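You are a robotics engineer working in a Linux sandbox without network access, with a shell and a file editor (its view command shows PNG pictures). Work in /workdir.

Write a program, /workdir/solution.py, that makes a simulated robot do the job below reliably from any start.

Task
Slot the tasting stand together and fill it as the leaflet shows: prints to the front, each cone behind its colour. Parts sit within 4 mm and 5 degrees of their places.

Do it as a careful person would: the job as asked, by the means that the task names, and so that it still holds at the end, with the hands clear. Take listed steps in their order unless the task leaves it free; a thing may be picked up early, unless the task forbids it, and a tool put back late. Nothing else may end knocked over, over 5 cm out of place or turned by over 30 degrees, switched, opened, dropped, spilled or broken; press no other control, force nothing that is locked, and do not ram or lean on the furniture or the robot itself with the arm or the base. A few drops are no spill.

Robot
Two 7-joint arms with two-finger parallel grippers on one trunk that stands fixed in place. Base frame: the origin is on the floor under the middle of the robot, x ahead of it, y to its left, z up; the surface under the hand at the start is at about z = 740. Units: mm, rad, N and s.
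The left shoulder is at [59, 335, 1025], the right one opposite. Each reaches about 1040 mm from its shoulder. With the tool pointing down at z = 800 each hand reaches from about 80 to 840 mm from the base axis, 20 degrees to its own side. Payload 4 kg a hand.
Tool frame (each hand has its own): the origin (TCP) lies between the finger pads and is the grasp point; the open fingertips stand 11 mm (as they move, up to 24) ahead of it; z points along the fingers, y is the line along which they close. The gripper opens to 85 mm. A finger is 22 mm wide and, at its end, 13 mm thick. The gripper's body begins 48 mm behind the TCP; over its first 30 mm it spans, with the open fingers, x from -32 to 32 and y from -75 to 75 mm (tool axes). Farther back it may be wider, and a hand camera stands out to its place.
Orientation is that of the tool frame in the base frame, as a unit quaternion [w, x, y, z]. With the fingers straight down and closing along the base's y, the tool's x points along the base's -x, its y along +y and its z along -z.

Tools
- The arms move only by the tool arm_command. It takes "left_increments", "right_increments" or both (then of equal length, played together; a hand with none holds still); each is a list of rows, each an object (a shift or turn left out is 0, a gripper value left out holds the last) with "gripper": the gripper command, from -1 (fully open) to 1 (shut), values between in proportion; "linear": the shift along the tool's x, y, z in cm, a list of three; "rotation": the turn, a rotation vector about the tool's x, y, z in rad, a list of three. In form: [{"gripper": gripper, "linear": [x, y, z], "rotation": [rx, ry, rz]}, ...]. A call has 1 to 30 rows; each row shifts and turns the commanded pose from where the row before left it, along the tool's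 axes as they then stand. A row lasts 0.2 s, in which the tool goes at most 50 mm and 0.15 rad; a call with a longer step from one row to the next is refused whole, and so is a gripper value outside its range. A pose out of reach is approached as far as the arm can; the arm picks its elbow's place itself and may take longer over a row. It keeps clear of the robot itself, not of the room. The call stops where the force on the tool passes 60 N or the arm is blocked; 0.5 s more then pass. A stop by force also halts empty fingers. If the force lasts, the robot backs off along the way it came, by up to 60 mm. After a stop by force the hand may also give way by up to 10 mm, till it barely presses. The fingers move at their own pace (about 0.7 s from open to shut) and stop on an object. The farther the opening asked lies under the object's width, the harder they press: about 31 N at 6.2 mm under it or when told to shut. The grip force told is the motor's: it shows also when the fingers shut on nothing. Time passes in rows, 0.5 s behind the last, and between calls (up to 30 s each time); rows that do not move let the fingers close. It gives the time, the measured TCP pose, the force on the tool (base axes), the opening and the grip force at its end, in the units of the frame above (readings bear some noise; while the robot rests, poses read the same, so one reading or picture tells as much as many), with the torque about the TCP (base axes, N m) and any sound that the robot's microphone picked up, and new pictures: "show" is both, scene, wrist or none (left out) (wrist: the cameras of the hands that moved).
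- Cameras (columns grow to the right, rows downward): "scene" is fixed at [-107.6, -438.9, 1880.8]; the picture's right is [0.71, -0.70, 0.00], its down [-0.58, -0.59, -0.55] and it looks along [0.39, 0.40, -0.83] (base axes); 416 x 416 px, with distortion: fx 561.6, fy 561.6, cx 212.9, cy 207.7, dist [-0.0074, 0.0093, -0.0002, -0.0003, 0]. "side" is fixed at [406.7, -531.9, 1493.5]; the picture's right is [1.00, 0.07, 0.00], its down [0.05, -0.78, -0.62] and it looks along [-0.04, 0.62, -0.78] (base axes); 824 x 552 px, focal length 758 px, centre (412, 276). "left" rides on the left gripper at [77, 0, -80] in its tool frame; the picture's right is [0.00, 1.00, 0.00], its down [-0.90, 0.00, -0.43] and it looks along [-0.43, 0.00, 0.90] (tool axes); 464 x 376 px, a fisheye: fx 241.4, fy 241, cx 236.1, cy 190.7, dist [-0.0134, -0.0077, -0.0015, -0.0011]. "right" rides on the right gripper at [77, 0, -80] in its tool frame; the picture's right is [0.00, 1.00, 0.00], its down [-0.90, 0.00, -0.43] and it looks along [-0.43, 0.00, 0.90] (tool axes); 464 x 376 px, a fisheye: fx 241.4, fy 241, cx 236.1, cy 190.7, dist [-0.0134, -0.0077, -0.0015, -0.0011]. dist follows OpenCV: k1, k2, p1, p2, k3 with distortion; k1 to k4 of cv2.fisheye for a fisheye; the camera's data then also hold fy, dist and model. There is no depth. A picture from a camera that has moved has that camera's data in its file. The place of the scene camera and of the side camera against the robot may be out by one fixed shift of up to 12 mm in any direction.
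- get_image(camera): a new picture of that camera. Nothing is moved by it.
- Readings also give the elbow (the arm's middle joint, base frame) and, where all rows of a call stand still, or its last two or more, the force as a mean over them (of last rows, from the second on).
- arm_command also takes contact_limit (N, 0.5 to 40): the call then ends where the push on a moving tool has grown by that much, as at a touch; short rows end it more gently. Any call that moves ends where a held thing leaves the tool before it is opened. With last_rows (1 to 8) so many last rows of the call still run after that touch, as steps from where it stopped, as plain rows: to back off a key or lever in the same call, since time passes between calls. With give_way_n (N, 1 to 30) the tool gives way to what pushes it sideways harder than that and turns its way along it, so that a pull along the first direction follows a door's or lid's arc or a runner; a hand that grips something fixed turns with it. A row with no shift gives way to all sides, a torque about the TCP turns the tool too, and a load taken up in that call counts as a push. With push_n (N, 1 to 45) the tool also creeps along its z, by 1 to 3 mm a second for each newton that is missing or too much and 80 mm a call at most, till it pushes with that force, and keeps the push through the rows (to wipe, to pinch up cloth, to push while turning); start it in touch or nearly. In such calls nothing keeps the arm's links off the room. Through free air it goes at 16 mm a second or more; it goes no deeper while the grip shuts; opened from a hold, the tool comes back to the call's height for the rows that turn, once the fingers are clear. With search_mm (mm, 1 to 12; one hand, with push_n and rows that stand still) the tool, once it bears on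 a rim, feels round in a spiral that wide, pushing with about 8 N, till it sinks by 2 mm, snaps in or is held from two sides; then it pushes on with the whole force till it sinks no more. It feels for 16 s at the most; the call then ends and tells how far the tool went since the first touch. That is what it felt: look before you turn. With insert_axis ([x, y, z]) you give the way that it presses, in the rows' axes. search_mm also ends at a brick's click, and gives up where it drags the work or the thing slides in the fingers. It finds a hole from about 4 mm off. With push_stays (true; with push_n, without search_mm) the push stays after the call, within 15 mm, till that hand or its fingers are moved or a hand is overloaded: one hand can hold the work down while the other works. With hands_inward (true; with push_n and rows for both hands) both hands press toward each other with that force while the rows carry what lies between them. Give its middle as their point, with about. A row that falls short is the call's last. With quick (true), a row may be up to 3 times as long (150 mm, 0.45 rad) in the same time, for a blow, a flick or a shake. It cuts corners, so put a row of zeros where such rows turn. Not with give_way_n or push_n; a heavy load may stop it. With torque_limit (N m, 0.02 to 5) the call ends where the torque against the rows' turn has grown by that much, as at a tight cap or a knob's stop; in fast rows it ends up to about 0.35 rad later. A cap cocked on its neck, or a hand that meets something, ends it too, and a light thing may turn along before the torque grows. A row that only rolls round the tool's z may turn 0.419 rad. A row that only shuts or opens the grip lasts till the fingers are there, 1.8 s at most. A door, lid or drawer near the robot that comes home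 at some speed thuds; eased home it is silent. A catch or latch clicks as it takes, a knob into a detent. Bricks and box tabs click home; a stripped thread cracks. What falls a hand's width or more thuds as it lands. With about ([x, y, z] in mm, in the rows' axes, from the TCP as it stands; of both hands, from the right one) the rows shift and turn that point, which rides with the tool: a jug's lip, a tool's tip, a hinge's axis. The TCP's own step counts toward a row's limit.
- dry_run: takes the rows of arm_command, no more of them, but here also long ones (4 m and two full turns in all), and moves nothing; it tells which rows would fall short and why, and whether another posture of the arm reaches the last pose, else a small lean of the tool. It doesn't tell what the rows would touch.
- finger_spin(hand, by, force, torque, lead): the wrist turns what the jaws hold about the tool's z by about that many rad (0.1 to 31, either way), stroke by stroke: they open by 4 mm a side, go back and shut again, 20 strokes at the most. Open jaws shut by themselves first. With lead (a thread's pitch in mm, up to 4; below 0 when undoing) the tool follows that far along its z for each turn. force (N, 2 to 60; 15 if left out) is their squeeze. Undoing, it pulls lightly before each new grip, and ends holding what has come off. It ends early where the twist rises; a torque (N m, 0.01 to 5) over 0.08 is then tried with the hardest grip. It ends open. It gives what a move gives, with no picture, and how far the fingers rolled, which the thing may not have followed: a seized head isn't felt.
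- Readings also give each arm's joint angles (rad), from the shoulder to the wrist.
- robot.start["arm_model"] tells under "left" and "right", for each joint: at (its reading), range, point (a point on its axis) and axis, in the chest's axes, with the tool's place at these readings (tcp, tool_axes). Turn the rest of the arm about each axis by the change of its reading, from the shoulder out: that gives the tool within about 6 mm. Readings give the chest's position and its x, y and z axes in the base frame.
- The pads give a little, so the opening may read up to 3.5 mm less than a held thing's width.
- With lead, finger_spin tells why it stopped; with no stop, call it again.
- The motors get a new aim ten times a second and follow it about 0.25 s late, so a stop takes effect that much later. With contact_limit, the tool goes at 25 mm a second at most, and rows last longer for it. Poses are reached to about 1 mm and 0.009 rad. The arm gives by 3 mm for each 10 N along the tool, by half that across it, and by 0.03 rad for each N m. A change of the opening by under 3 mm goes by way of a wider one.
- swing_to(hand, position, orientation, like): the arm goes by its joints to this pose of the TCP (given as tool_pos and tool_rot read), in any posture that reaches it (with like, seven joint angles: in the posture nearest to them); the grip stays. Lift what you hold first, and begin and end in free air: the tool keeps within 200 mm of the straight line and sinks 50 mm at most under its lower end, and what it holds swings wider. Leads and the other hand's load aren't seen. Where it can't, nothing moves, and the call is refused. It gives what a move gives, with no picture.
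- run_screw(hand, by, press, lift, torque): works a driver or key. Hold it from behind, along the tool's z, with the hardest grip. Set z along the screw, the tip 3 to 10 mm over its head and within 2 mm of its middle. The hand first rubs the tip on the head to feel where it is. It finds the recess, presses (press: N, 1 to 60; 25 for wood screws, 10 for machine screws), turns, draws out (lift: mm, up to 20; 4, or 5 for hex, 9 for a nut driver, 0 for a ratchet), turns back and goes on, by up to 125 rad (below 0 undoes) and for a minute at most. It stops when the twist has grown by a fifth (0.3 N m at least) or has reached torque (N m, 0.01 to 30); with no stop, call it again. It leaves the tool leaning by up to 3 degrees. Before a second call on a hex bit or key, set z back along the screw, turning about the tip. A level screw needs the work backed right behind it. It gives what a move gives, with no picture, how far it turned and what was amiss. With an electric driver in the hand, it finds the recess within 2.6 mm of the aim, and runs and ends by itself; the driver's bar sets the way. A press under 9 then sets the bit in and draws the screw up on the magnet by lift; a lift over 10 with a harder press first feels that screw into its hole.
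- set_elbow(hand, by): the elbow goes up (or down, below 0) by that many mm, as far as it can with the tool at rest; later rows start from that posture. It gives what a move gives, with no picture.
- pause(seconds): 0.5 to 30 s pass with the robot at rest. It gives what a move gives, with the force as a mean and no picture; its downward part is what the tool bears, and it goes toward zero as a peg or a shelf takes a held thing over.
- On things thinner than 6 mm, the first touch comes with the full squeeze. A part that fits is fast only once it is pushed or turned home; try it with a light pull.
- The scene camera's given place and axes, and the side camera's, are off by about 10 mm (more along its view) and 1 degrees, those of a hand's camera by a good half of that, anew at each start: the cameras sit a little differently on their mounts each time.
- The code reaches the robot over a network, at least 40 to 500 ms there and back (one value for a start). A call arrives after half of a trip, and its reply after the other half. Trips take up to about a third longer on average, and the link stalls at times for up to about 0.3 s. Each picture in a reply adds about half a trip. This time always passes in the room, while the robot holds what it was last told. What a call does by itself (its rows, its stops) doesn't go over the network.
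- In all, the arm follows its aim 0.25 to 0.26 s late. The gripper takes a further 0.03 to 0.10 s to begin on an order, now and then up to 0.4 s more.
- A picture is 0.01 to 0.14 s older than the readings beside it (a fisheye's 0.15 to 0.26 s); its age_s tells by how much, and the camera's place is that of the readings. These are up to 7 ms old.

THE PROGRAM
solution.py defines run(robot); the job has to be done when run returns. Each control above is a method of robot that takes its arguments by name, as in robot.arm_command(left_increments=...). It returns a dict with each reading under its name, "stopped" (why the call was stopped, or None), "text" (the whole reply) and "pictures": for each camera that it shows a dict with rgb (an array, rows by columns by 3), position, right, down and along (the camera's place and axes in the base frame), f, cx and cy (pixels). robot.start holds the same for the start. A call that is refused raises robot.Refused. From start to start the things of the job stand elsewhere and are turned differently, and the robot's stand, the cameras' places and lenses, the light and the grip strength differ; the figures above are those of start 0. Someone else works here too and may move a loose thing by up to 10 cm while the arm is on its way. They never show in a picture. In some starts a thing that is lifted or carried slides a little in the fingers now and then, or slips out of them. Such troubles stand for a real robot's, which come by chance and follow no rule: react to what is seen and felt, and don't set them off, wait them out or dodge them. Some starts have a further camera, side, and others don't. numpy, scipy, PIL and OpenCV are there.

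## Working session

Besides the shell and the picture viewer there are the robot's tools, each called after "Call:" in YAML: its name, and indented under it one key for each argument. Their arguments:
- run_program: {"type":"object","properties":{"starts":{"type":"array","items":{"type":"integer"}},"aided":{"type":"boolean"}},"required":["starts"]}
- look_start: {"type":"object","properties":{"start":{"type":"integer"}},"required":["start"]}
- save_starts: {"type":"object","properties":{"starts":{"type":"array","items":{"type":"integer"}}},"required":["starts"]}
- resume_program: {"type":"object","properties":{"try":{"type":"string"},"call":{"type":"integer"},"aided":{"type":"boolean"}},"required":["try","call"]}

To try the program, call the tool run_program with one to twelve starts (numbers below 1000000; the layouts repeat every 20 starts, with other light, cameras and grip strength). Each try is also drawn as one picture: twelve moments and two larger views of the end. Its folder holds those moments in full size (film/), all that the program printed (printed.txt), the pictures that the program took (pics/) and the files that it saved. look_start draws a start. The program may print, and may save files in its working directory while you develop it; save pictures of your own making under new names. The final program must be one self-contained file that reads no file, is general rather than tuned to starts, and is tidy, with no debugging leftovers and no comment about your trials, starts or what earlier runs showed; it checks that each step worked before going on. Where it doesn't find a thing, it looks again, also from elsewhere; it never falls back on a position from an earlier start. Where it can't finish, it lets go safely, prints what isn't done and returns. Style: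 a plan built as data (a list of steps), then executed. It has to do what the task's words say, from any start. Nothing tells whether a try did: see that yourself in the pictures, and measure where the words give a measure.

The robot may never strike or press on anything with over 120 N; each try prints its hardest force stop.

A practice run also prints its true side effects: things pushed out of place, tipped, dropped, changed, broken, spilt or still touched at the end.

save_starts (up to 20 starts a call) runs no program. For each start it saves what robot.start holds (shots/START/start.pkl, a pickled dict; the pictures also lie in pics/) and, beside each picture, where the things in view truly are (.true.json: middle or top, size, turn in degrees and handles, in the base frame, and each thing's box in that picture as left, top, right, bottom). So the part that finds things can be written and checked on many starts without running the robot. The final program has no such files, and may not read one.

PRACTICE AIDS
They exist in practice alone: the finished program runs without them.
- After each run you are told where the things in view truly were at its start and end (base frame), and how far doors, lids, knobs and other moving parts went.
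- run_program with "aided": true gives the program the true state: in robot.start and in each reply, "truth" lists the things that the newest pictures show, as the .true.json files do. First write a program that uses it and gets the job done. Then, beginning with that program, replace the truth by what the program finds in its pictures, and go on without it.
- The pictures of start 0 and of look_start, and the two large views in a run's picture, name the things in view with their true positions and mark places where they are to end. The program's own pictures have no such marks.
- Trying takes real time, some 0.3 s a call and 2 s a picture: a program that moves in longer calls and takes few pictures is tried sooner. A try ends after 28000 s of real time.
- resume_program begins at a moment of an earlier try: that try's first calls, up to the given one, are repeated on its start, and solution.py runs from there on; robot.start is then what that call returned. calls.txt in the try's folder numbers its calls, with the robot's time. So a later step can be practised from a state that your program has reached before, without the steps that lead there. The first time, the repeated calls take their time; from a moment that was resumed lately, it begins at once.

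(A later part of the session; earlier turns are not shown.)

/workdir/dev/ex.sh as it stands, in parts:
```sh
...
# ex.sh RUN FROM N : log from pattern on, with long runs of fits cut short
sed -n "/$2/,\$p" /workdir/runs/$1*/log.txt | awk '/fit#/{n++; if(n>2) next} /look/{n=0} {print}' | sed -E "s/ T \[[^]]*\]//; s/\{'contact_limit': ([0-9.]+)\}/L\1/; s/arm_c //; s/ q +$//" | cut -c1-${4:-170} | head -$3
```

View /workdir/runs/021_start11/film.png

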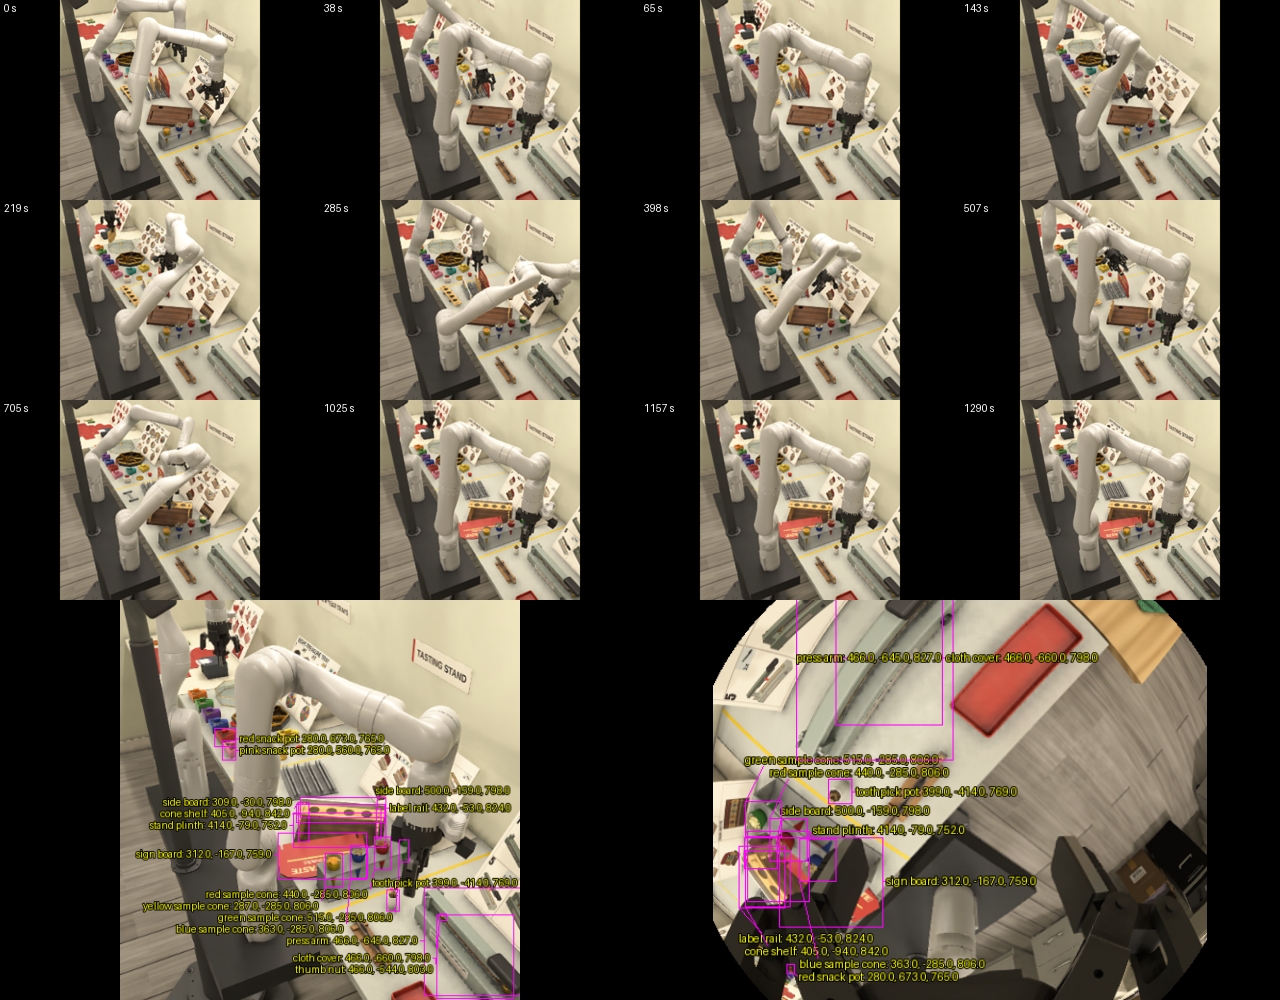

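```bash
cd /workdir; sed -n '/STEP sign/,/sit right/p' runs/021_start16/log.txt | grep -v -E "^look|plinth|side board" | sed -E "s/ T \[[^]]*\]//; s/\{'contact_limit': ([0-9.]+)\}/L\1/; s/arm_c //; s/ q +(\[[^]]*\])?//" | cut -c1-150 | awk '/fit#/{n++; if(n>2) next} /^#/{n=0} {print}' | tail -42; sed -n '/STEP blue/,/find the blue/p' runs/021_start16/log.txt | grep -E "search|fit#" | cut -c1-160 | head -12
```

```text
PRINT moved rack 35
   choice left 1.2 [ 0.26 -0.   -0.97] 61
#206 580s l 2  [604.6, -4.6, 883.4] F [-0.4, 0.2, 0.1] w 24.5 0.0
#207 584s l 15  [688.7, 296.4, 926.7] F [0.2, -0.2, 0.4] w 24.5 0.2 
#208 585s l 2  [688.7, 296.2, 926.8] F [-0.9, 0.2, -0.2] w 24.5 0.0
  fit#103 sign board [62] [690.6 294.1 746.0|-76.4 t1.0] d [-0.   0.8  0.  -1.   0.   0.1] 0.22/102
  fit#104 sign board [62] [697.5 293.2 746.0|-79.3 t0.7] d [ 0.4 -1.4  0.  -0.8  0.  -2.7] 0.46/78
#209 587s l 4 L6 [695.5, 304.0, 925.5] F [-0.3, 0.4, -0.9] w 24.5 0.1
#210 588s l 5 L6 [695.9, 303.7, 907.8] F [-0.6, -0.6, 0.9] w 24.5 0.1
#211 592s l 17 L5 [695.6, 303.5, 866.2] F [0.4, -0.6, 0.2] w 24.5 0.1 
#212 595s l 6  [695.5, 304.7, 865.2] F [1.3, -0.2, 0.5] w 5.9 19.7
#213 599s l 14 L12 [695.6, 304.1, 911.2] F [-0.7, -0.5, -1.7] w 5.9 19.1 
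#214 603s l 19  [628.9, 38.8, 983.9] F [-0.3, 0.4, -0.7] w 5.9 19.4 
#215 605s r 4  [564.3, -77.4, 993.4] F [-0.8, -0.5, 0.1] w 85.2 0.1
#216 606s l 2  [629.0, 38.9, 984.2] F [-0.1, -0.6, -1.5] w 5.9 18.9
#217 607s r 2  [564.2, -77.5, 993.4] F [0.2, 0.7, 0.6] w 85.2 0.0
  fit#111 sign board [63, 64] [629.2 38.7 866.0|-32.5 t0.5] d [-2.8  0.1  1.   0.5  0.1 -0.2] 0.60/65 0.57/105
  fit#112 sign board [63, 64] [629.2 38.7 866.0|-32.5 t0.5] d [-2.8  0.1  1.   0.5  0.1 -0.2] 0.60/65 0.57/105
   leans [-0.13 -0.14]
   off [-0.3   0.02 23.49  0.46  0.1  -0.78]
#218 611s l 5 L6 [629.5, 39.7, 960.5] F [-0.9, -0.3, -1.5] w 5.9 19.1
#219 612s l 2  [629.6, 39.7, 960.7] F [-0.2, 0.2, -1.5] w 5.9 19.6
#220 613s r 2  [564.2, -77.6, 993.4] F [-1.0, -0.3, -0.5] w 85.2 0.2
  fit#133 sign board [65, 66] [628.7 39.2 842.7|-31.6 t0.2] d [-0.2  0.1 -0.1  0.  -0.1 -0.1] 0.57/65 0.54/108
  fit#134 sign board [65, 66] [628.7 39.2 842.7|-31.6 t0.2] d [-0.2  0.1 -0.1  0.  -0.1 -0.1] 0.57/65 0.54/108
   leans [ 0.01 -0.14]
   off [-1.04  0.17  0.21  0.06  0.14  0.01]
#221 616s l 3 L6 [630.3, 39.5, 960.4] F [0.4, 0.7, -1.1] w 5.9 19.3
#222 617s l 3 L6 [630.3, 39.5, 960.4] F [0.2, 0.6, -2.2] w 5.9 19.1
#223 619s l 3 L6 [630.4, 38.0, 960.0] F [0.5, 0.8, -0.6] w 5.9 19.3
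#224 620s l 3 L6 [630.4, 39.6, 961.2] F [0.3, -0.1, -1.2] w 5.9 19.1
#225 626s l 30 L8 [630.1, 39.5, 918.5] F [1.9, -1.5, 1.6] w 5.9 18.8 
#226 628s l 5 L8 [628.9, 38.9, 913.8] F [2.5, -0.6, 2.4] w 5.9 19.1
   short -3.2 [-1.5  -0.72]
#227 630s l 4  [629.1, 39.4, 913.1] F [0.1, -0.3, 0.1] w 24.4 0.1
#228 633s l 13 L10 [630.0, 39.6, 966.9] F [0.8, 0.2, -0.2] w 24.4 0.0 
#229 634s l 2  [630.0, 39.6, 966.6] F [-0.5, 0.0, -0.7] w 24.4 0.0
#230 635s r 2  [564.2, -77.6, 993.4] F [0.3, -0.3, -0.7] w 85.2 0.0
  fit#155 sign board [67, 68] [627.8 36.2 798.5|-31.1 t0.9] d [-0.1 -2.8 -0.5 -0.9 -0.1  0.5] 0.51/92 0.16/86
  fit#156 sign board [67, 68] [629.3 38.3 804.6|-31.2 t1.4] d [ 0.1 -0.2 -0.4  0.   1.4  0.4] 0.54/57 0.16/83
   SEATED sign board False [-0.  0. -0.  0.  0.  0.]
TROUBLE Trouble("the sign board doesn't sit right")
  fit#284 blue cone [106] [518.5 -249.6 755.5|95.3 t0.0] d [-0.4 -0.3 -0.   0.  -0.   0. ] 0.28/36
  fit#285 blue cone [106] [527.0 -250.3 755.5|95.3 t0.0] d [-1.1  0.2  0.   0.  -0.  -0. ] 0.31/36
  fit#286 blue cone [106] [523.2 -243.0 755.5|95.3 t0.1] d [-1.7 -0.4  0.   0.  -0.1  0. ] 0.22/36
  fit#287 blue cone [106] [514.2 -240.2 755.5|95.3 t0.0] d [ 1.2 -0.6  0.   0.   0.   0. ] 0.25/36
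  fit#288 blue cone [106] [509.4 -249.7 755.5|95.3 t0.0] d [-0.5 -0.2  0.   0.  -0.   0. ] 0.19/36
  fit#289 blue cone [106] [512.9 -258.1 755.5|95.3 t0.0] d [-1.1  0.9  0.  -0.  -0.  -0. ] 0.17/36
  fit#290 blue cone [106] [523.9 -257.3 755.5|95.3 t0.0] d [-0.5 -1.2 -0.   0.  -0.   0. ] 0.25/36
  search cone 0.53 [669.8 -87.7 740.0|5.3 t0.0] 0.5s
  fit#291 blue cone [107, 108, 109] [640.7 -93.9 755.5|-0.0 t0.2] d [ 4.6  1.3  0.  -0.1  0.2  0. ] 0.48/73 0.36/76 0.30/67
  search cone 0.51 [669.8 -87.7 740.0|5.3 t0.0] 0.6s
  fit#292 blue cone [107, 108, 109, 110] [640.7 -91.8 755.0|-0.0 t0.2] d [ 4.5  3.4 -0.5 -0.   0.2 -0. ] 0.34/73 0.37/76 0.31/65 0.30/76
  search cone 0.49 [677.8 -95.7 740.0|5.3 t0.0] 0.7s
```

```bash
cd /workdir; ls; ls dev; wc -l dev/p*.py; ls runs | tail -20
```

```text
dev
pics
runs
shots
show_truth.py
solution.py
start0
v.png
v1.png
v2.png
__pycache__
bak
build.py
cal.py
cal0.pkl
cal2.py
cal3.py
cmp.py
col_test.py
cone_test.py
ed.py
edge_test.py
ex.sh
fake.py
fk.sh
geo.py
geo2.py
geo3.py
geo4.py
hook_cfg.py
hook_drop.py
hook_move.py
hook_some.py
hook_stats.py
hunt_test.py
kin_test.py
landed.py
leaf.py
lg.sh
lib.py
mounts.py
nov_test.py
ov.py
p1_math.py
p2_shapes.py
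p3_vision.py
p4_arm.py
p5_survey.py
p6_job.py
p7_hands.py
plan_test.py
pot_test.py
pot_test2.py
prof.py
rect.py
rescue2.py
rescue_test.py
resid.py
sheet.py
shove_test.py
show.py
sm.sh
sol.py
stray2.py
stray_test.py
strays.pkl
strays2.pkl
stuck.py
sv_test.py
tail_dev.py
why.py
why2.py
why3.py
world.py
    74 dev/p1_math.py
   305 dev/p2_shapes.py
   337 dev/p3_vision.py
   395 dev/p4_arm.py
   339 dev/p5_survey.py
   309 dev/p6_job.py
   398 dev/p7_hands.py
     9 dev/plan_test.py
    15 dev/pot_test.py
    15 dev/pot_test2.py
     9 dev/prof.py
  2205 total
018_start16
018_start18
018_start2
018_start3
019_start1
019_start2
019_start3
019_start4
019_start5
019_start7
020_start2
020_start3
020_start4
020_start5
020_start7
020_start9
021_start0
021_start11
021_start16
021_start18
```

```bash
cd /workdir/dev; cat p1_math.py p2_shapes.py
```

```text
import math
from contextlib import suppress
from dataclasses import dataclass, replace
from functools import cache, cached_property
from itertools import islice, permutations, product

import cv2
import numpy as np
from scipy import ndimage
from scipy.spatial.transform import Rotation

# ---------------------------------------------------------------- frames (4 x 4, mm)


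def frame(position=(0, 0, 0), rotation=None):
    result = np.eye(4)
    result[:3, 3] = position
    if rotation is not None:
        result[:3, :3] = rotation
    return result


def shift(x=0.0, y=0.0, z=0.0):
    return frame((x, y, z))


def rotation_matrix(vector):
    return cv2.Rodrigues(np.asarray(vector, float))[0]


def rotation_vector(matrix):
    return Rotation.from_matrix(matrix[:3, :3]).as_rotvec()


def turn(x=0.0, y=0.0, z=0.0):
    """A turn by a rotation vector given in degrees."""
    return frame(rotation=rotation_matrix(np.radians([x, y, z])))


def inverse(pose):
    return frame(-pose[:3, :3].T @ pose[:3, 3], pose[:3, :3].T)


def carry(pose, points):
    return np.asarray(points, float) @ pose[:3, :3].T + pose[:3, 3]


def from_twist(twist):
    return frame(twist[:3], rotation_matrix(twist[3:]))


def to_twist(pose):
    return np.concatenate([pose[:3, 3], rotation_vector(pose)])


def heading(pose):
    return math.degrees(math.atan2(pose[1, 0], pose[0, 0]))


def wrap(degrees):
    return (degrees + 180.0) % 360.0 - 180.0


def gap(first, second):
    """Distance (mm) and angle (degrees) between two poses."""
    twist = to_twist(inverse(first) @ second)
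    return float(np.linalg.norm(twist[:3])), math.degrees(np.linalg.norm(twist[3:]))


def unit(vectors):
    vectors = np.asarray(vectors, float)
    return vectors / (np.linalg.norm(vectors, axis=-1, keepdims=True) + 1e-12)


# ---------------------------------------------------------------- the parts (mm)
# A part's x runs to the right, its y to the back and its z up; its origin is under its middle.

TABLE = 740.0
THICK = 6.0
PLINTH_TOP = 24.0
SLOT_X, SLOT_Y = 115.0, 18.5
POCKET = (70.0, -65.7)
POCKET_DEPTH = 16.0
TAB, SHOULDER, NOTCH, NOTCH_Y = 15.0, 90.0, 20.0, 50.0
HOLES = (-79.5, -26.5, 26.5, 79.5)
CONE_HEIGHT, CONE_RADIUS, CONE_SUNK = 100.0, 23.0, 69.5
POT_HEIGHT, POT_RADIUS = 46.0, 14.0
CONE_COLOURS = ("red", "yellow", "green", "blue")

# Hue, half width of the hue, saturation range and brightness range, taking the table as white.
PAINTS = {
    "brown": (18, 9, (0.24, 0.58), (0.25, 0.80)),
    "wood": (35, 6, (0.27, 0.68), (0.35, 2.0)),
    "red": (2, 10, (0.52, 1.0), (0.22, 2.0)),
    "yellow": (47, 7, (0.62, 1.0), (0.25, 2.0)),
    "green": (118, 25, (0.35, 1.0), (0.14, 2.0)),
    "blue": (226, 18, (0.42, 1.0), (0.14, 2.0)),
    "gold": (32, 18, (0.2, 0.72), (0.4, 2.0)),
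    "white": (0, 360, (-1.0, 0.22), (0.72, 2.0)),
    "ink": (0, 360, (-1.0, 2.0), (-1.0, 0.55)),
    "picks": (34, 14, (0.25, 0.85), (0.08, 0.85)),
}


class Boxes:
    """A set of oriented boxes."""

    def __init__(self, centres, halves, axes):
        self.centres, self.halves, self.axes = centres, halves, axes

    @staticmethod
    def of(spans):
        """From rows of x0, x1, y0, y1, z0, z1."""
        spans = np.asarray(spans, float).reshape(-1, 3, 2)
        return Boxes(spans.mean(2), np.abs(np.diff(spans, axis=2))[..., 0] / 2,
                     np.tile(np.eye(3), (len(spans), 1, 1)))

    @staticmethod
    def around(start, end, radius):
        """A square bar from start to end."""
        along = unit(end - start)
        across = unit(np.cross(along, (0, 0, 1) if abs(along[2]) < 0.9 else (1, 0, 0)))
        half = (radius, radius, np.linalg.norm(end - start) / 2 + 0.7 * radius)
        return Boxes(((start + end) / 2)[None], np.array([half]),
                     np.array([[across, np.cross(along, across), along]]))

    @staticmethod
    def join(groups):
        groups = [Boxes.of([])] + list(groups)
        return Boxes(*(np.concatenate([getattr(group, name) for group in groups])
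                       for name in ("centres", "halves", "axes")))

    def __getitem__(self, which):
        return Boxes(self.centres[which], self.halves[which], self.axes[which])

    def at(self, pose):
        return Boxes(carry(pose, self.centres), self.halves, self.axes @ pose[:3, :3].T)

    def grown(self, margin):
        return Boxes(self.centres, self.halves + margin, self.axes)

    @cached_property
    def extents(self):
        return (np.abs(self.axes) * self.halves[:, :, None]).sum(1)

    @cached_property
    def corners(self):
        return self.centres[:, None] + (grid(*[(-1, 1)] * 3) * self.halves[:, None]) @ self.axes

    def clearance(self, other, enough=30.0):
        """The distance to the other boxes (a lower bound, up to enough); below 0 where they overlap."""
        offsets = other.centres[None] - self.centres[:, None]
        a, b = np.nonzero((np.abs(offsets) - self.extents[:, None] - other.extents[None]).max(2) < enough)
        if not len(a):
            return enough
        mine, theirs = self.axes[a], other.axes[b]
        normals = np.concatenate([mine, theirs, unit(np.cross(mine[:, :, None], theirs[:, None]).reshape(-1, 9, 3))], 1)
        apart = (np.abs(normals @ offsets[a, b][:, :, None])
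                 - np.abs(normals @ mine.transpose(0, 2, 1)) @ self.halves[a][:, :, None]
                 - np.abs(normals @ theirs.transpose(0, 2, 1)) @ other.halves[b][:, :, None])[..., 0]
        apart[(normals ** 2).sum(2) < 0.9] = -np.inf
        return min(float(apart.max(1).min()), enough)

    def hide(self, eye, points):
        """For each point, whether a box stands between it and the eye."""
        starts = np.einsum("bij,bj->bi", self.axes, eye - self.centres)[:, None]
        rays = (points - eye)[None] @ self.axes.transpose(0, 2, 1)
        rays[np.abs(rays) < 1e-9] = 1e-9
        halves = self.halves[:, None]
        low, high = (-halves - starts) / rays, (halves - starts) / rays
        enter, leave = np.minimum(low, high).max(2), np.maximum(low, high).min(2)
        return ((enter < leave) & (enter > 0) & (enter < 1)).any(0)


def rectangle(x0, x1, y0, y1):
    return [(x0, y0), (x1, y0), (x1, y1), (x0, y1)]


def circle(x, y, radius, count=20):
    angles = np.arange(count) * 2 * np.pi / count
    radius *= 1 + (np.pi / count) ** 2 / 2
    return list(zip(x + radius * np.cos(angles), y + radius * np.sin(angles)))


def mirrored(right_half):
    return right_half + [(-x, y) for x, y in reversed(right_half)]


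def grid(xs, ys, zs):
    return np.stack(np.meshgrid(xs, ys, zs, indexing="ij"), -1).reshape(-1, 3).astype(float)


class Board:
    """A flat part: its outline, holes and prints, extruded along y (upright) or along z."""

    def __init__(self, paint, outline, depth, upright, spans, holes=(), pits=(), spacing=6.0):
        self.boxes = Boxes.of(spans)
        self.paint, self.spacing, self.upright = paint, spacing, upright
        self.normal = np.array([0.0, -1, 0] if upright else [0.0, 0, 1])
        self.levels = (-depth / 2, depth / 2) if upright else (0.0, depth)
        self.rows, self.paints = [], []
        for loop in [outline] + [hole[::-1] for hole in holes]:
            self._add_loop(loop)
        for pit in pits:
            self.add_print(pit[::-1], paint)

    def _lift(self, point, level=0.0):
        flat = (point[0], 0, point[1]) if self.upright else (point[0], point[1], 0)
        return np.array(flat, float) + level * self.normal

    def _walk(self, loop):
        """Points along a loop, with the way along it and the way out of it."""
        loop = np.array(loop, float)
        for start, end in zip(loop, np.roll(loop, -1, 0)):
            length = np.linalg.norm(end - start)
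            along = (end - start) / length
            count = max(2 if length > 5.5 else 1, int(length / self.spacing))
            for share in (np.arange(count) + 0.5) / count:
                yield start + share * (end - start), self._lift(along), self._lift((along[1], -along[0]))

    def _add(self, point, tangent, first, second, paint):
        """An edge point that shows where just one of the two facets that meet in it does."""
        self.rows.append(np.concatenate([point, tangent, first, second]))
        self.paints.append(paint)

    def _add_loop(self, loop):
        for point, along, out in self._walk(loop):
            for level, side in zip(self.levels, (-1, 1)):
                self._add(self._lift(point, level), along, side * self.normal, out, self.paint)
        loop = np.array(loop, float)
        for before, corner, after in zip(np.roll(loop, 1, 0), loop, np.roll(loop, -1, 0)):
            into, onward = unit(corner - before), unit(after - corner)
            if into[0] * onward[1] - into[1] * onward[0] > 0.5:
                for level in np.linspace(*self.levels, 7)[2:5]:
                    self._add(self._lift(corner, level), self.normal, self._lift((into[1], -into[0])),
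                              self._lift((onward[1], -onward[0])), self.paint)

    def add_print(self, loop, paint):
        """An edge of paint on the front (or top) face."""
        for point, along, out in self._walk(loop):
            self._add(self._lift(point, self.levels[1]), along, self.normal, 1e-6 * out, paint)

    def edges(self, eye):
        """The edge points that face the eye: place, tangent, the way into their paint, the paint."""
        points, tangents, first, second = np.split(np.array(self.rows), 4, axis=1)
        sight = unit(eye - points)
        facing_first, facing_second = (sight * first).sum(1), (sight * second).sum(1)
        printed = np.linalg.norm(second, axis=1) < 0.5
        shown = np.where(printed, facing_first > 0.2, (facing_first > 0) != (facing_second > 0))
        inward = np.where(printed[:, None], -unit(second), -(first + second))
        return points[shown], tangents[shown], inward[shown], np.array(self.paints)[shown]


def round_spans(radius, bottom, top):
    """Boxes that together come close to a cylinder."""
    square = Boxes.of([(-radius, radius, -0.27 * radius, 0.27 * radius, bottom, top)])
    return Boxes.join(square.at(turn(z=angle)) for angle in range(0, 180, 30))


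def ring(radius, height, angles):
    """Points, tangents and outward directions of a level circle."""
    out = np.stack([np.cos(angles), np.sin(angles), 0 * angles], 1)
    return radius * out + (0, 0, height), np.cross((0, 0, 1), out), out


def flanks(eye, radius, slope, heights):
    """The two outline flanks of an upright round body whose radius grows by slope from radius at z = 0."""
    reach = (radius + slope * eye[2]) / max(np.hypot(eye[0], eye[1]), 1e-6)
    if abs(reach) > 0.95:
        return []
    angles = math.atan2(eye[1], eye[0]) + np.array([-1, 1]) * math.acos(reach)
    rings = [ring(radius + slope * height, height, angles) for height in heights]
    return [(points, unit(slope * out + (0, 0, 1)), -out) for points, _, out in rings]


class Cone:
    SLOPE = 0.215
    normal = np.array([0.0, -1, 0])

    def __init__(self, paint):
        self.paint = paint
        self.boxes = Boxes.join([round_spans(CONE_RADIUS, 85, CONE_HEIGHT), round_spans(19.5, 68, 85),
                                 Boxes.of([(-14, 14, -14, 14, 35, 68), (-7, 7, -7, 7, 0, 35)])])

    def edges(self, eye):
        tip = CONE_RADIUS - self.SLOPE * CONE_HEIGHT
        pieces = flanks(eye, tip, self.SLOPE, list(range(6, 62, 5)) + list(range(74, 100, 3)))
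        points, tangents, out = ring(CONE_RADIUS, CONE_HEIGHT, np.radians(np.arange(0, 360, 10)))
        outer = (unit(eye - points) * (out - (0, 0, self.SLOPE))).sum(1) > 0.12
        pieces.append((points[outer], tangents[outer], -(self.SLOPE * out + (0, 0, 1))[outer]))
        paints = [self.paint] * sum(len(piece[0]) for piece in pieces)
        beyond = ~outer & (eye[2] > CONE_HEIGHT)
        pieces.append((points[beyond], tangents[beyond], -out[beyond]))
        paints += [""] * int(beyond.sum())
        return (*(np.concatenate(column) for column in zip(*pieces)), np.array(paints))


class Pot:
    paint, normal = "white", Cone.normal
    boxes = Boxes.join([round_spans(POT_RADIUS, 0, POT_HEIGHT), Boxes.of([(-9, 9, -9, 9, POT_HEIGHT, 58)])])

    def edges(self, eye):
        around = math.atan2(eye[1], eye[0]) + np.radians(np.arange(-105, 106, 7))
        foot, foot_tangents, _ = ring(POT_RADIUS, 0.0, around[5:-5:2])
        pieces = [ring(11.8, POT_HEIGHT, around), (foot, foot_tangents, np.tile([0.0, 0, 1], (len(foot), 1)))]
        paints = ["white"] * (len(around) + len(foot))
        pieces += flanks(eye, POT_RADIUS, 0.0, range(8, 47, 3))
        columns = [np.concatenate(column) for column in zip(*pieces)]
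        return (*columns, np.array(paints + [""] * (len(columns[0]) - len(paints))))


def notched_foot(x):
    """The right half of the lower edge of a board that hangs in the side boards' notches."""
    return [(x - 6.3, 0), (x - 3.3, 3), (x - 3.3, NOTCH), (x + 3.3, NOTCH), (x + 3.3, 3), (x + 6.3, 0),
            (128, 0), (131, 3)]


def both_sides(spans):
    return list(spans) + [(-x1, -x0, *rest) for x0, x1, *rest in spans]


def make_rail(colours):
    rail = Board("white", mirrored(notched_foot(SLOT_X) + [(131, 47), (128, 50)]), THICK, True,
                 [(-111.7, 111.7, -3, 3, 0, 50)]
                 + both_sides([(111.7, 118.3, -3, 3, NOTCH, 50), (118.3, 131, -3, 3, 0, 50)]))
    for x, colour in zip(HOLES, colours):
        rail.add_print(rectangle(x - 21.2, x + 21.2, 21, 44), colour)
    return rail


PLINTH = Board("brown", rectangle(-135, 135, -88.5, 88.5), PLINTH_TOP, False,
               [(-135, 135, -88.5, 88.5, 0, PLINTH_TOP)], spacing=7.0,
               pits=[circle(*POCKET, 14.7)]
               + [rectangle(x - 3.3, x + 3.3, SLOT_Y - 40.5, SLOT_Y + 40.5) for x in (-SLOT_X, SLOT_X)])
SIDE = Board("wood", mirrored([(40, 2), (40, 16), (66, 16), (66, 87.5), (63, 90.5), (56.3, 90.5), (53.3, 87.5),
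                               (53.3, 70.5), (46.7, 70.5), (46.7, 87.5), (43.7, 90.5), (12, 90.5), (12, 96),
                               (9, 99)]), THICK, True,
             [(-40, 40, -3, 3, 0, TAB), (-66, 66, -3, 3, TAB, 70), (-46.7, 46.7, -3, 3, 70, SHOULDER),
              (-12, 12, -3, 3, SHOULDER, 99)] + both_sides([(53.3, 66, -3, 3, 70, SHOULDER)]), spacing=4.0)
SIGN = Board("red", mirrored(notched_foot(SLOT_X) + [(131, 105), (110, 121.5), (55, 133.5)]), THICK, True,
             [(-111.7, 111.7, -3, 3, 0, 122), (-90, 90, -3, 3, 122, 134)]
             + both_sides([(111.7, 118.3, -3, 3, NOTCH, 118), (118.3, 131, -3, 3, 0, 110)]))
SHELF = Board("wood", rectangle(-131, 131, -26, 26), THICK, False,
              [(-131, 131, y0, y1, 0, THICK) for y0, y1 in ((-26, -16.5), (16.5, 26))]
              + [(x - 10, x + 10, -16.5, 16.5, 0, THICK) for x in (-53, 0, 53)]
              + both_sides([(96, 111.3, -16.5, 16.5, 0, THICK), (118.7, 131, -16.5, 16.5, 0, THICK)]),
              holes=[circle(x, 0, 16.5) for x in HOLES]
              + [rectangle(x - 3.7, x + 3.7, -12.5, 12.5) for x in (-SLOT_X, SLOT_X)])


class Fixture:
    """A thing that is only kept clear of."""
    paint = None

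    def __init__(self, boxes):
        self.boxes = boxes


RACK = Fixture(Boxes.of([(-100, 100, -85, 85, 0, 6)]
                        + [(-100, 100, y + d, y + d + 7, 6, 24) for y in (-63, -21, 21, 63) for d in (-11, 4)]))
SHELF_REST = Fixture(Boxes.of(both_sides([(46, 59, -34, 34, 0, 14)])))
CARRIER = Fixture(Boxes.of([(-150, 150, -40, 40, 79, 85), (-150, 150, -40, 40, 0, 4)]
                           + both_sides([(144, 150, -40, 40, 0, 85)])))
UNSEEN = Fixture(Boxes.of([(150, 900, -700, 700, TABLE, TABLE + 142)]))
LEAFLET_LEAN = 36.0
LEAFLET = Fixture(Boxes.of([(-215, 215, -12, 120, 0, 330)]).at(turn(x=-LEAFLET_LEAN)))


class Thing:
    def __init__(self, name, shape, pose):
        self.name, self.shape, self.pose = name, shape, pose

    def boxes(self):
        return self.shape.boxes.at(self.pose)

    def moved(self, motion):
        return Thing(self.name, self.shape, motion @ self.pose)
```

```bash
cd /workdir/dev; cat p3_vision.py
```

```text
# ---------------------------------------------------------------- seeing

CAMERA_LEAN = 25.5
MOUNT = shift(77, 0, -80) @ turn(y=-CAMERA_LEAN) @ turn(z=90)
MOUNT_PLAY = np.array([8, 8, 12, 0.012, 0.012, 0.012])


def freedom(x, y, z, roll, pitch, yaw):
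    """How far a fit may plausibly move a thing along (mm) and about (degrees) its own axes."""
    return np.array([x, y, z, *np.radians([roll, pitch, yaw])])


class Camera:
    """A hand's camera: where it really sits on its mount, and what the table looks like to it."""

    def __init__(self):
        self.mount = MOUNT.copy()
        self.offset = np.eye(4)
        self.white = None


class View:
    """One picture of a hand's camera."""

    def __init__(self, camera, picture):
        self.camera, self.lens = camera, picture
        self.rgb = np.asarray(picture["rgb"], np.float32)
        left, _, right = np.linalg.svd(np.stack([picture[key] for key in ("right", "down", "along")], 1))
        self.given = frame(picture["position"], left @ right)
        self.tool = self.given @ inverse(camera.mount)
        self.robot = Boxes.of([])
        self._likeness = {}

    @property
    def pose(self):
        return self.given @ self.camera.offset

    @property
    def eye(self):
        return self.pose[:3, 3]

    def pixels_of_rays(self, rays):
        x, y, z = np.moveaxis(rays, -1, 0)
        radius = np.hypot(x, y) + 1e-9
        angle = np.minimum(np.arctan2(radius, z), 1.4)
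        bent = angle * np.polyval([*self.lens["dist"][::-1], 1], angle ** 2) / radius
        return np.stack([self.lens["f"] * bent * x + self.lens["cx"],
                         self.lens["fy"] * bent * y + self.lens["cy"]], -1)

    def pixels(self, points):
        return self.pixels_of_rays(carry(inverse(self.pose), points))

    def covers(self, pixels, border=5):
        height, width = self.rgb.shape[:2]
        column, row = np.moveaxis(pixels, -1, 0)
        return ((column > border) & (column < width - 1 - border) & (row > border) & (row < height - 1 - border)
                & (np.hypot(column - self.lens["cx"], row - self.lens["cy"]) < 0.97 * self.lens["f"] - border))

    def table_colour(self):
        points = grid(np.arange(250, 600, 8), np.arange(-400, 400, 8), [TABLE])
        pixels = self.pixels(points)
        colours = sample(self.rgb, pixels[self.covers(pixels)][None])[0]
        colours = colours[colours.min(1) > 0.68 * colours.max(1)]
        return np.median(colours[colours.sum(1) >= np.percentile(colours.sum(1), 35)], axis=0)

    def likeness(self, paint):
        """For each pixel, from 0 to 1, how much it looks like the paint."""
        if paint == "cone":
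            return np.max([self.likeness(colour) for colour in CONE_COLOURS], axis=0)
        if paint not in self._likeness:
            hue, width, saturations, values = PAINTS[paint]
            balanced = (cv2.GaussianBlur(self.rgb, (0, 0), 0.6) / self.camera.white).astype(np.float32)
            h, s, v = cv2.split(cv2.cvtColor(balanced, cv2.COLOR_RGB2HSV))
            margins = [(width - np.abs(wrap(h - hue))) / 5, (s - saturations[0]) / 0.1,
                       (saturations[1] - s) / 0.1, (v - values[0]) / 0.1, (values[1] - v) / 0.1]
            self._likeness[paint] = np.clip(np.min(margins, axis=0) + 0.5, 0, 1).astype(np.float32)
        return self._likeness[paint]

    def share(self, paint, points):
        """The mean likeness of the paint at those of the points that are in sight."""
        pixels = self.pixels(points)
        shown = self.covers(pixels) & ~self.robot.hide(self.eye, points)
        return float(sample(self.likeness(paint), pixels[shown][None]).mean()) if shown.any() else 0.0

    def mask(self, boxes):
        """For each pixel, whether one of the boxes shows in it."""
        mask = np.zeros(self.rgb.shape[:2], np.float32)
        for corners in carry(inverse(self.pose), boxes.corners):
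            if corners[:, 2].min() > 5:
                rays = (corners[:, None] + corners).reshape(-1, 3)
                cv2.fillConvexPoly(mask, cv2.convexHull(np.int32(np.round(self.pixels_of_rays(rays)))), 1)
        return mask

    def novelty(self, paint, known):
        """For each pixel, from -1 to 1, whether it shows the paint where none of the known things explains it.

        Against the table, a white part shows by being brighter, or by its labels.
        """
        like, paints = self.likeness(paint), (paint,)
        if paint == "white":
            value = cv2.GaussianBlur(self.rgb.mean(2), (0, 0), 1.0)
            usual = cv2.GaussianBlur(value * like, (0, 0), 30) / (cv2.GaussianBlur(like, (0, 0), 30) + 1e-6)
            dark = self.mask(Boxes.join(thing.boxes() for thing in known if thing.shape is not LEAFLET))
            like = like * np.maximum(np.clip((value / (usual + 1) - 1.02) / 0.06, 0, 1), cv2.erode(dark, None))
            like, paints = np.maximum(like, self.likeness("cone")), paints + CONE_COLOURS
        alike = Boxes.join([self.robot] + [thing.boxes() for thing in known if thing.shape.paint in paints])
        return cv2.GaussianBlur((2 * like - 1) * (1 - self.mask(alike)), (0, 0), 1.5)


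def sample(image, pixels):
    pixels = np.ascontiguousarray(pixels, np.float32)
    return cv2.remap(image, pixels, None, cv2.INTER_LINEAR, borderMode=cv2.BORDER_REPLICATE)


def visible_edges(view, thing, others):
    """The thing's edge points that the view shows, in the thing's frame."""
    eye = carry(inverse(thing.pose), view.eye)
    points, tangents, inward, paints = thing.shape.edges(eye)
    world = carry(thing.pose, points)
    keep = view.covers(view.pixels(world))
    keep[keep] = ~view.robot.grown(1.0).hide(view.eye, world[keep])
    keep[keep] = ~others.grown(-0.4).hide(view.eye, world[keep])
    if isinstance(thing.shape, Board):
        keep[keep] = ~thing.shape.boxes.grown(-1.5).hide(eye, points[keep])
    return points[keep], tangents[keep], inward[keep], paints[keep]


def match_edges(view, thing, edges, reach):
    """Look across each edge, up to reach pixels, for the step in colour that it makes."""
    points, tangents, inward, paints = edges
    here = view.pixels(carry(thing.pose, points))
    along = unit(view.pixels(carry(thing.pose, points + 0.5 * tangents)) - here)
    normals = np.stack([along[:, 1], -along[:, 0]], 1)
    inside = view.pixels(carry(thing.pose, points + 0.5 * inward)) - here
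    normals[(normals * inside).sum(1) > 0] *= -1
    steps = np.arange(-reach - 3, reach + 3.01, 0.5)
    lines = here[:, None] + steps[None, :, None] * normals[:, None]
    profile = sum(sample(view.rgb, lines + aside * along[:, None]) for aside in (-1, 0, 1)) / 3
    contrast = 2 * np.linalg.norm(ndimage.gaussian_filter1d(profile, 1.2, axis=1, order=1), axis=2)
    fitting = np.full(contrast.shape, 0.3)
    for paint in set(paints) - {""}:
        rows = paints == paint
        like = ndimage.uniform_filter1d(sample(view.likeness(paint), lines[rows]), 3, axis=1)
        inner, outer = np.roll(like, 4, axis=1), np.roll(like, -4, axis=1)
        fitting[rows] = 0.03 + 0.2 * inner + np.maximum(inner - outer, 0)
    peak = (contrast >= np.roll(contrast, 1, 1)) & (contrast > np.roll(contrast, -1, 1)) & (np.abs(steps) <= reach)
    score = peak * (contrast > 3) * np.sqrt(contrast) * fitting * np.exp(-0.5 * (steps / (0.8 * reach)) ** 2)
    best, rows = np.clip(score.argmax(1), 1, len(steps) - 2), np.arange(len(points))
    before, top, after = (contrast[rows, best + k] for k in (-1, 0, 1))
    offsets = steps[best] + 0.25 * np.clip((before - after) / np.minimum(before - 2 * top + after, -1e-6), -2, 2)
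    trust = (score[rows, best] > 0) * np.clip(top / 15, 0, 1) * np.clip(0.2 + fitting[rows, best], 0, 1)
    return here + offsets[:, None] * normals, normals, trust


def fit(thing, views, others, play, reaches=(8, 5, 3, 2), cameras=()):
    """Move the thing, and the given cameras on their mounts, until its edges lie on those in the views.

    Returns the share of the edge points that are borne out in each view, and their number.
    """
    prior = thing.pose
    size = 6 + 6 * len(cameras)
    spread = np.concatenate([play] + [MOUNT_PLAY] * len(cameras))
    support = []
    for reach in reaches:
        matches = []
        for view in views:
            edges = visible_edges(view, thing, others)
            matches.append((edges[0], *match_edges(view, thing, edges, reach)) if len(edges[0]) else None)
        for scale in (0.5 * reach, 0.35 * reach, 0.22 * reach, 0.22 * reach):
            normal = np.diag(spread ** -2.0)
            drift = [to_twist(inverse(prior) @ thing.pose)] + [to_twist(camera.offset) for camera in cameras]
            pull = -normal @ np.concatenate(drift)
            support = []
            for view, match in zip(views, matches):
                if match is None:
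                    support.append((0.0, 0))
                    continue
                points, found, normals, trust = match
                relative = inverse(view.pose) @ thing.pose
                rays = carry(relative, points)
                here = view.pixels_of_rays(rays)
                errors = ((found - here) * normals).sum(1)
                slopes = np.stack([((view.pixels_of_rays(rays + 0.01 * axis) - here) * normals).sum(1) / 0.01
                                   for axis in np.eye(3)], 1)
                own = slopes @ relative[:3, :3]
                jacobian = np.zeros((len(points), size))
                jacobian[:, :6] = np.hstack([own, np.cross(points, own)])
                if view.camera in cameras:
                    first = 6 + 6 * cameras.index(view.camera)
                    jacobian[:, first:first + 6] = -np.hstack([slopes, np.cross(rays, slopes)])
                weights = trust / (1 + (errors / scale) ** 2) ** 2 / (2 * scale) ** 2
                normal += jacobian.T @ (weights[:, None] * jacobian)
                pull += jacobian.T @ (weights * errors)
                support.append((float(np.mean((trust > 0.1) & (np.abs(errors) < 0.9))), len(points)))
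            step = np.linalg.solve(normal, pull)
            thing.pose = thing.pose @ from_twist(step[:6])
            for index, camera in enumerate(cameras):
                camera.offset = camera.offset @ from_twist(step[6 + 6 * index:12 + 6 * index])
    return support


def evidence(support):
    """How many edge points are borne out over all views."""
    return sum(share * count for share, count in support)


def overall(support):
    """The share of edge points borne out over all views; very few points count for less."""
    return evidence(support) / max(sum(count for _, count in support), 20)


def peaks(views, marks, area, yaws, others=None, pitch=4.0):
    """The places on the table where the marks (points, paint, weight) agree best with the views: (score, pose)."""
    pad = int(max(np.hypot(*points[:, :2].T).max() for points, _, _ in marks) / pitch) + 2
    xs = np.arange(area[0] - pad * pitch, area[1] + pad * pitch, pitch)
    ys = np.arange(area[2] - pad * pitch, area[3] + pad * pitch, pitch)
    maps = {}
    for points, paint, _ in marks:
        for height in set(np.round(points[:, 2])):
            if (paint, height) not in maps:
                maps[paint, height] = ground_map(views, paint, xs, ys, TABLE + height, others)
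    scores = np.zeros((len(yaws), len(xs) - 2 * pad, len(ys) - 2 * pad), np.float32)
    for score, yaw in zip(scores, yaws):
        for points, paint, weight in marks:
            cells = np.round(carry(turn(z=yaw), points)[:, :2] / pitch).astype(int) + pad
            for (i, j), height in zip(cells, np.round(points[:, 2])):
                score += weight / len(points) * maps[paint, height][i:i + score.shape[0], j:j + score.shape[1]]
    apart = int(24 / pitch)
    while True:
        k, i, j = np.unravel_index(scores.argmax(), scores.shape)
        yield float(scores[k, i, j]), shift(xs[i + pad], ys[j + pad], TABLE) @ turn(z=yaws[k])
        scores[:, max(i - apart, 0):i + apart + 1, max(j - apart, 0):j + apart + 1] = -1


def search(*arguments):
    return next(peaks(*arguments))


def ground_map(views, paint, xs, ys, height, others):
    """The likeness of a paint over a level grid, as a mean of the views that see each cell."""
    points = grid(xs, ys, [height])
    coarse = grid(xs[::3], ys[::3], [height])
    total, count = np.zeros((len(xs), len(ys)), np.float32), 0.3
    for view in views:
        hidden = Boxes.join([view.robot] + ([others] if others else [])).hide(view.eye, coarse)
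        hidden = np.kron(hidden.reshape(len(xs[::3]), -1), np.ones((3, 3), bool))[:len(xs), :len(ys)]
        pixels = view.pixels(points).reshape(len(xs), len(ys), 2)
        shown = view.covers(pixels) & ~hidden
        total += shown * sample(view.likeness(paint), pixels)
        count = count + shown
    return (total / count).astype(np.float32)


def hunt(views, shape, known, point, random):
    """Poses of any tilt near a point in which the shape's outline fits the views: random ones, improved by steps."""
    centre = (shape.boxes.corners.min((0, 1)) + shape.boxes.corners.max((0, 1))) / 2
    points, _, inward, paints = shape.edges(centre + 2000 * shape.normal)
    inward = inward - np.outer(inward @ shape.normal, shape.normal)
    usable = np.flatnonzero(np.linalg.norm(inward, axis=1) > 0.7)
    usable = usable[::max(1, len(usable) // 40)]
    points, inward, outline = points[usable] - centre, unit(inward[usable]), np.isin(paints[usable], ("", shape.paint))
    marks = np.vstack([points + 4 * inward, (points - 6 * inward)[outline]]).astype(np.float32)
    weights = np.repeat([1 / len(points), -1 / outline.sum()], [len(points), outline.sum()]) / len(views)
    maps = [view.novelty(shape.paint, known) for view in views]

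    def lowest(turns):
        return (turns[:, 2] @ points.T).min(1)

    def rate(turns, places):
        world = np.float32(marks @ turns.transpose(0, 2, 1) + places[:, None])
        scores = sum(sample(image, view.pixels(world)) @ weights for view, image in zip(views, maps))
        return scores - np.maximum(TABLE - 3 - places[:, 2] - lowest(turns), 0) / 20

    starts, count = [], 10000
    for _ in range(20):
        angles = random.uniform(-180, 180, (count, 3))
        angles[:, 1] = random.normal(0, 10, count)
        turns = Rotation.from_euler("ZYX", angles, degrees=True).as_matrix()
        places = np.column_stack([point[:2] + random.normal(0, 100, (count, 2)),
                                  TABLE - lowest(turns) + 110 * random.random(count) ** 3])
        best = np.argsort(-rate(turns, places))[:12]
        starts.append((turns[best], places[best]))
    turns, places = map(np.concatenate, zip(*starts))
    tries, rows = 24, np.arange(len(turns))
    for spread in np.geomspace(10, 0.7, 30):
        steps = random.normal(0, spread, (len(rows), tries, 6)) * (random.random((len(rows), tries, 6)) < 0.6)
        steps[:, 0] = 0
        twists = Rotation.from_rotvec(np.radians(steps[..., 3:].reshape(-1, 3))).as_matrix()
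        turns, places = np.repeat(turns, tries, 0) @ twists, (places[:, None] + steps[..., :3]).reshape(-1, 3)
        scores = rate(turns, places)
        best = rows * tries + scores.reshape(-1, tries).argmax(1)
        turns, places, scores = turns[best], places[best], scores[best]
    found = []
    for k in np.argsort(-scores):
        if len(found) < 10 and all(np.abs(marks @ (turns[k] - turns[j]).T + places[k] - places[j]).max() > 12
                                   for j in found):
            found.append(k)
    dbg('   hunt', scores[found].round(2))
    return [frame(places[k], turns[k]) @ shift(*-centre) for k in found], centre


def rim(half_x, half_y, height, step=20):
    """Points round a level rectangle."""
    xs, ys = (np.linspace(-half, half, int(2 * half / step) + 1) for half in (half_x, half_y))
    return np.vstack([grid(xs, [-half_y, half_y], [height]), grid([-half_x, half_x], ys, [height])])


def disc(radius, height, count=8):
    return ring(radius, height, np.arange(count) * 2 * np.pi / count)[0]


def on_leaflet(xs, ups):
    return carry(turn(x=-LEAFLET_LEAN), grid(xs, [0], ups))


PLINTH_MARKS = [(rim(127, 81, PLINTH_TOP, 30), "brown", 0.6), (rim(60, 40, PLINTH_TOP, 40), "brown", 0.4),
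                (rim(148, 102, PLINTH_TOP / 2, 30), "brown", -0.8)]
SHELF_MARKS = [(grid(np.arange(-125, 126, 25), [-20, 20], [20]), "wood", 0.7),
               (grid([-104, -53, 0, 53, 104], [0], [20]), "wood", 0.3),
               (grid(HOLES, [-6, 6], [20]), "wood", -0.5), (rim(140, 35, 20, 30), "wood", -0.6)]
SIGN_MARKS = [(grid(np.arange(-120, 121, 24), [0], [36, 124]), "red", 0.6),
              (grid([-124, 124], [0], [36, 60, 84, 104]), "red", 0.4),
              (grid([-142, 142], [0], [36, 60, 84, 104]), "red", -0.4),
              (grid(np.arange(-60, 61, 30), [-42, -84], [84]), "wood", 0.4)]
POT_MARKS = [(np.vstack([disc(6, 48), disc(4, 54, 4)]), "picks", 1.0), (disc(22, 44, 12), "picks", -1.2),
             (np.vstack([disc(22, 44, 12), disc(10, 0, 6)]), "white", 0.4)]
LEAFLET_MARKS = [(np.vstack([on_leaflet(np.linspace(60, 152, 6), [18, 74]), on_leaflet([-125, -105, -80], [35]),
                             on_leaflet([-115, -95, -75], [68])]), "ink", 1.0),
                 (np.vstack([on_leaflet([-170, -45, -15, 15, 42, 172], [18, 35, 68]),
                             on_leaflet([70, 100, 130], [2])]), "ink", -1.2)]


def cone_marks(colour):
    """A cone in the carrier shows its colour on its flank from some side, and nothing of it further out."""
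    return [(disc(10, 93), colour, 1.0), (disc(2, 36, 4), colour, 0.4), (disc(36, 104, 12), colour, -1.0)]
```

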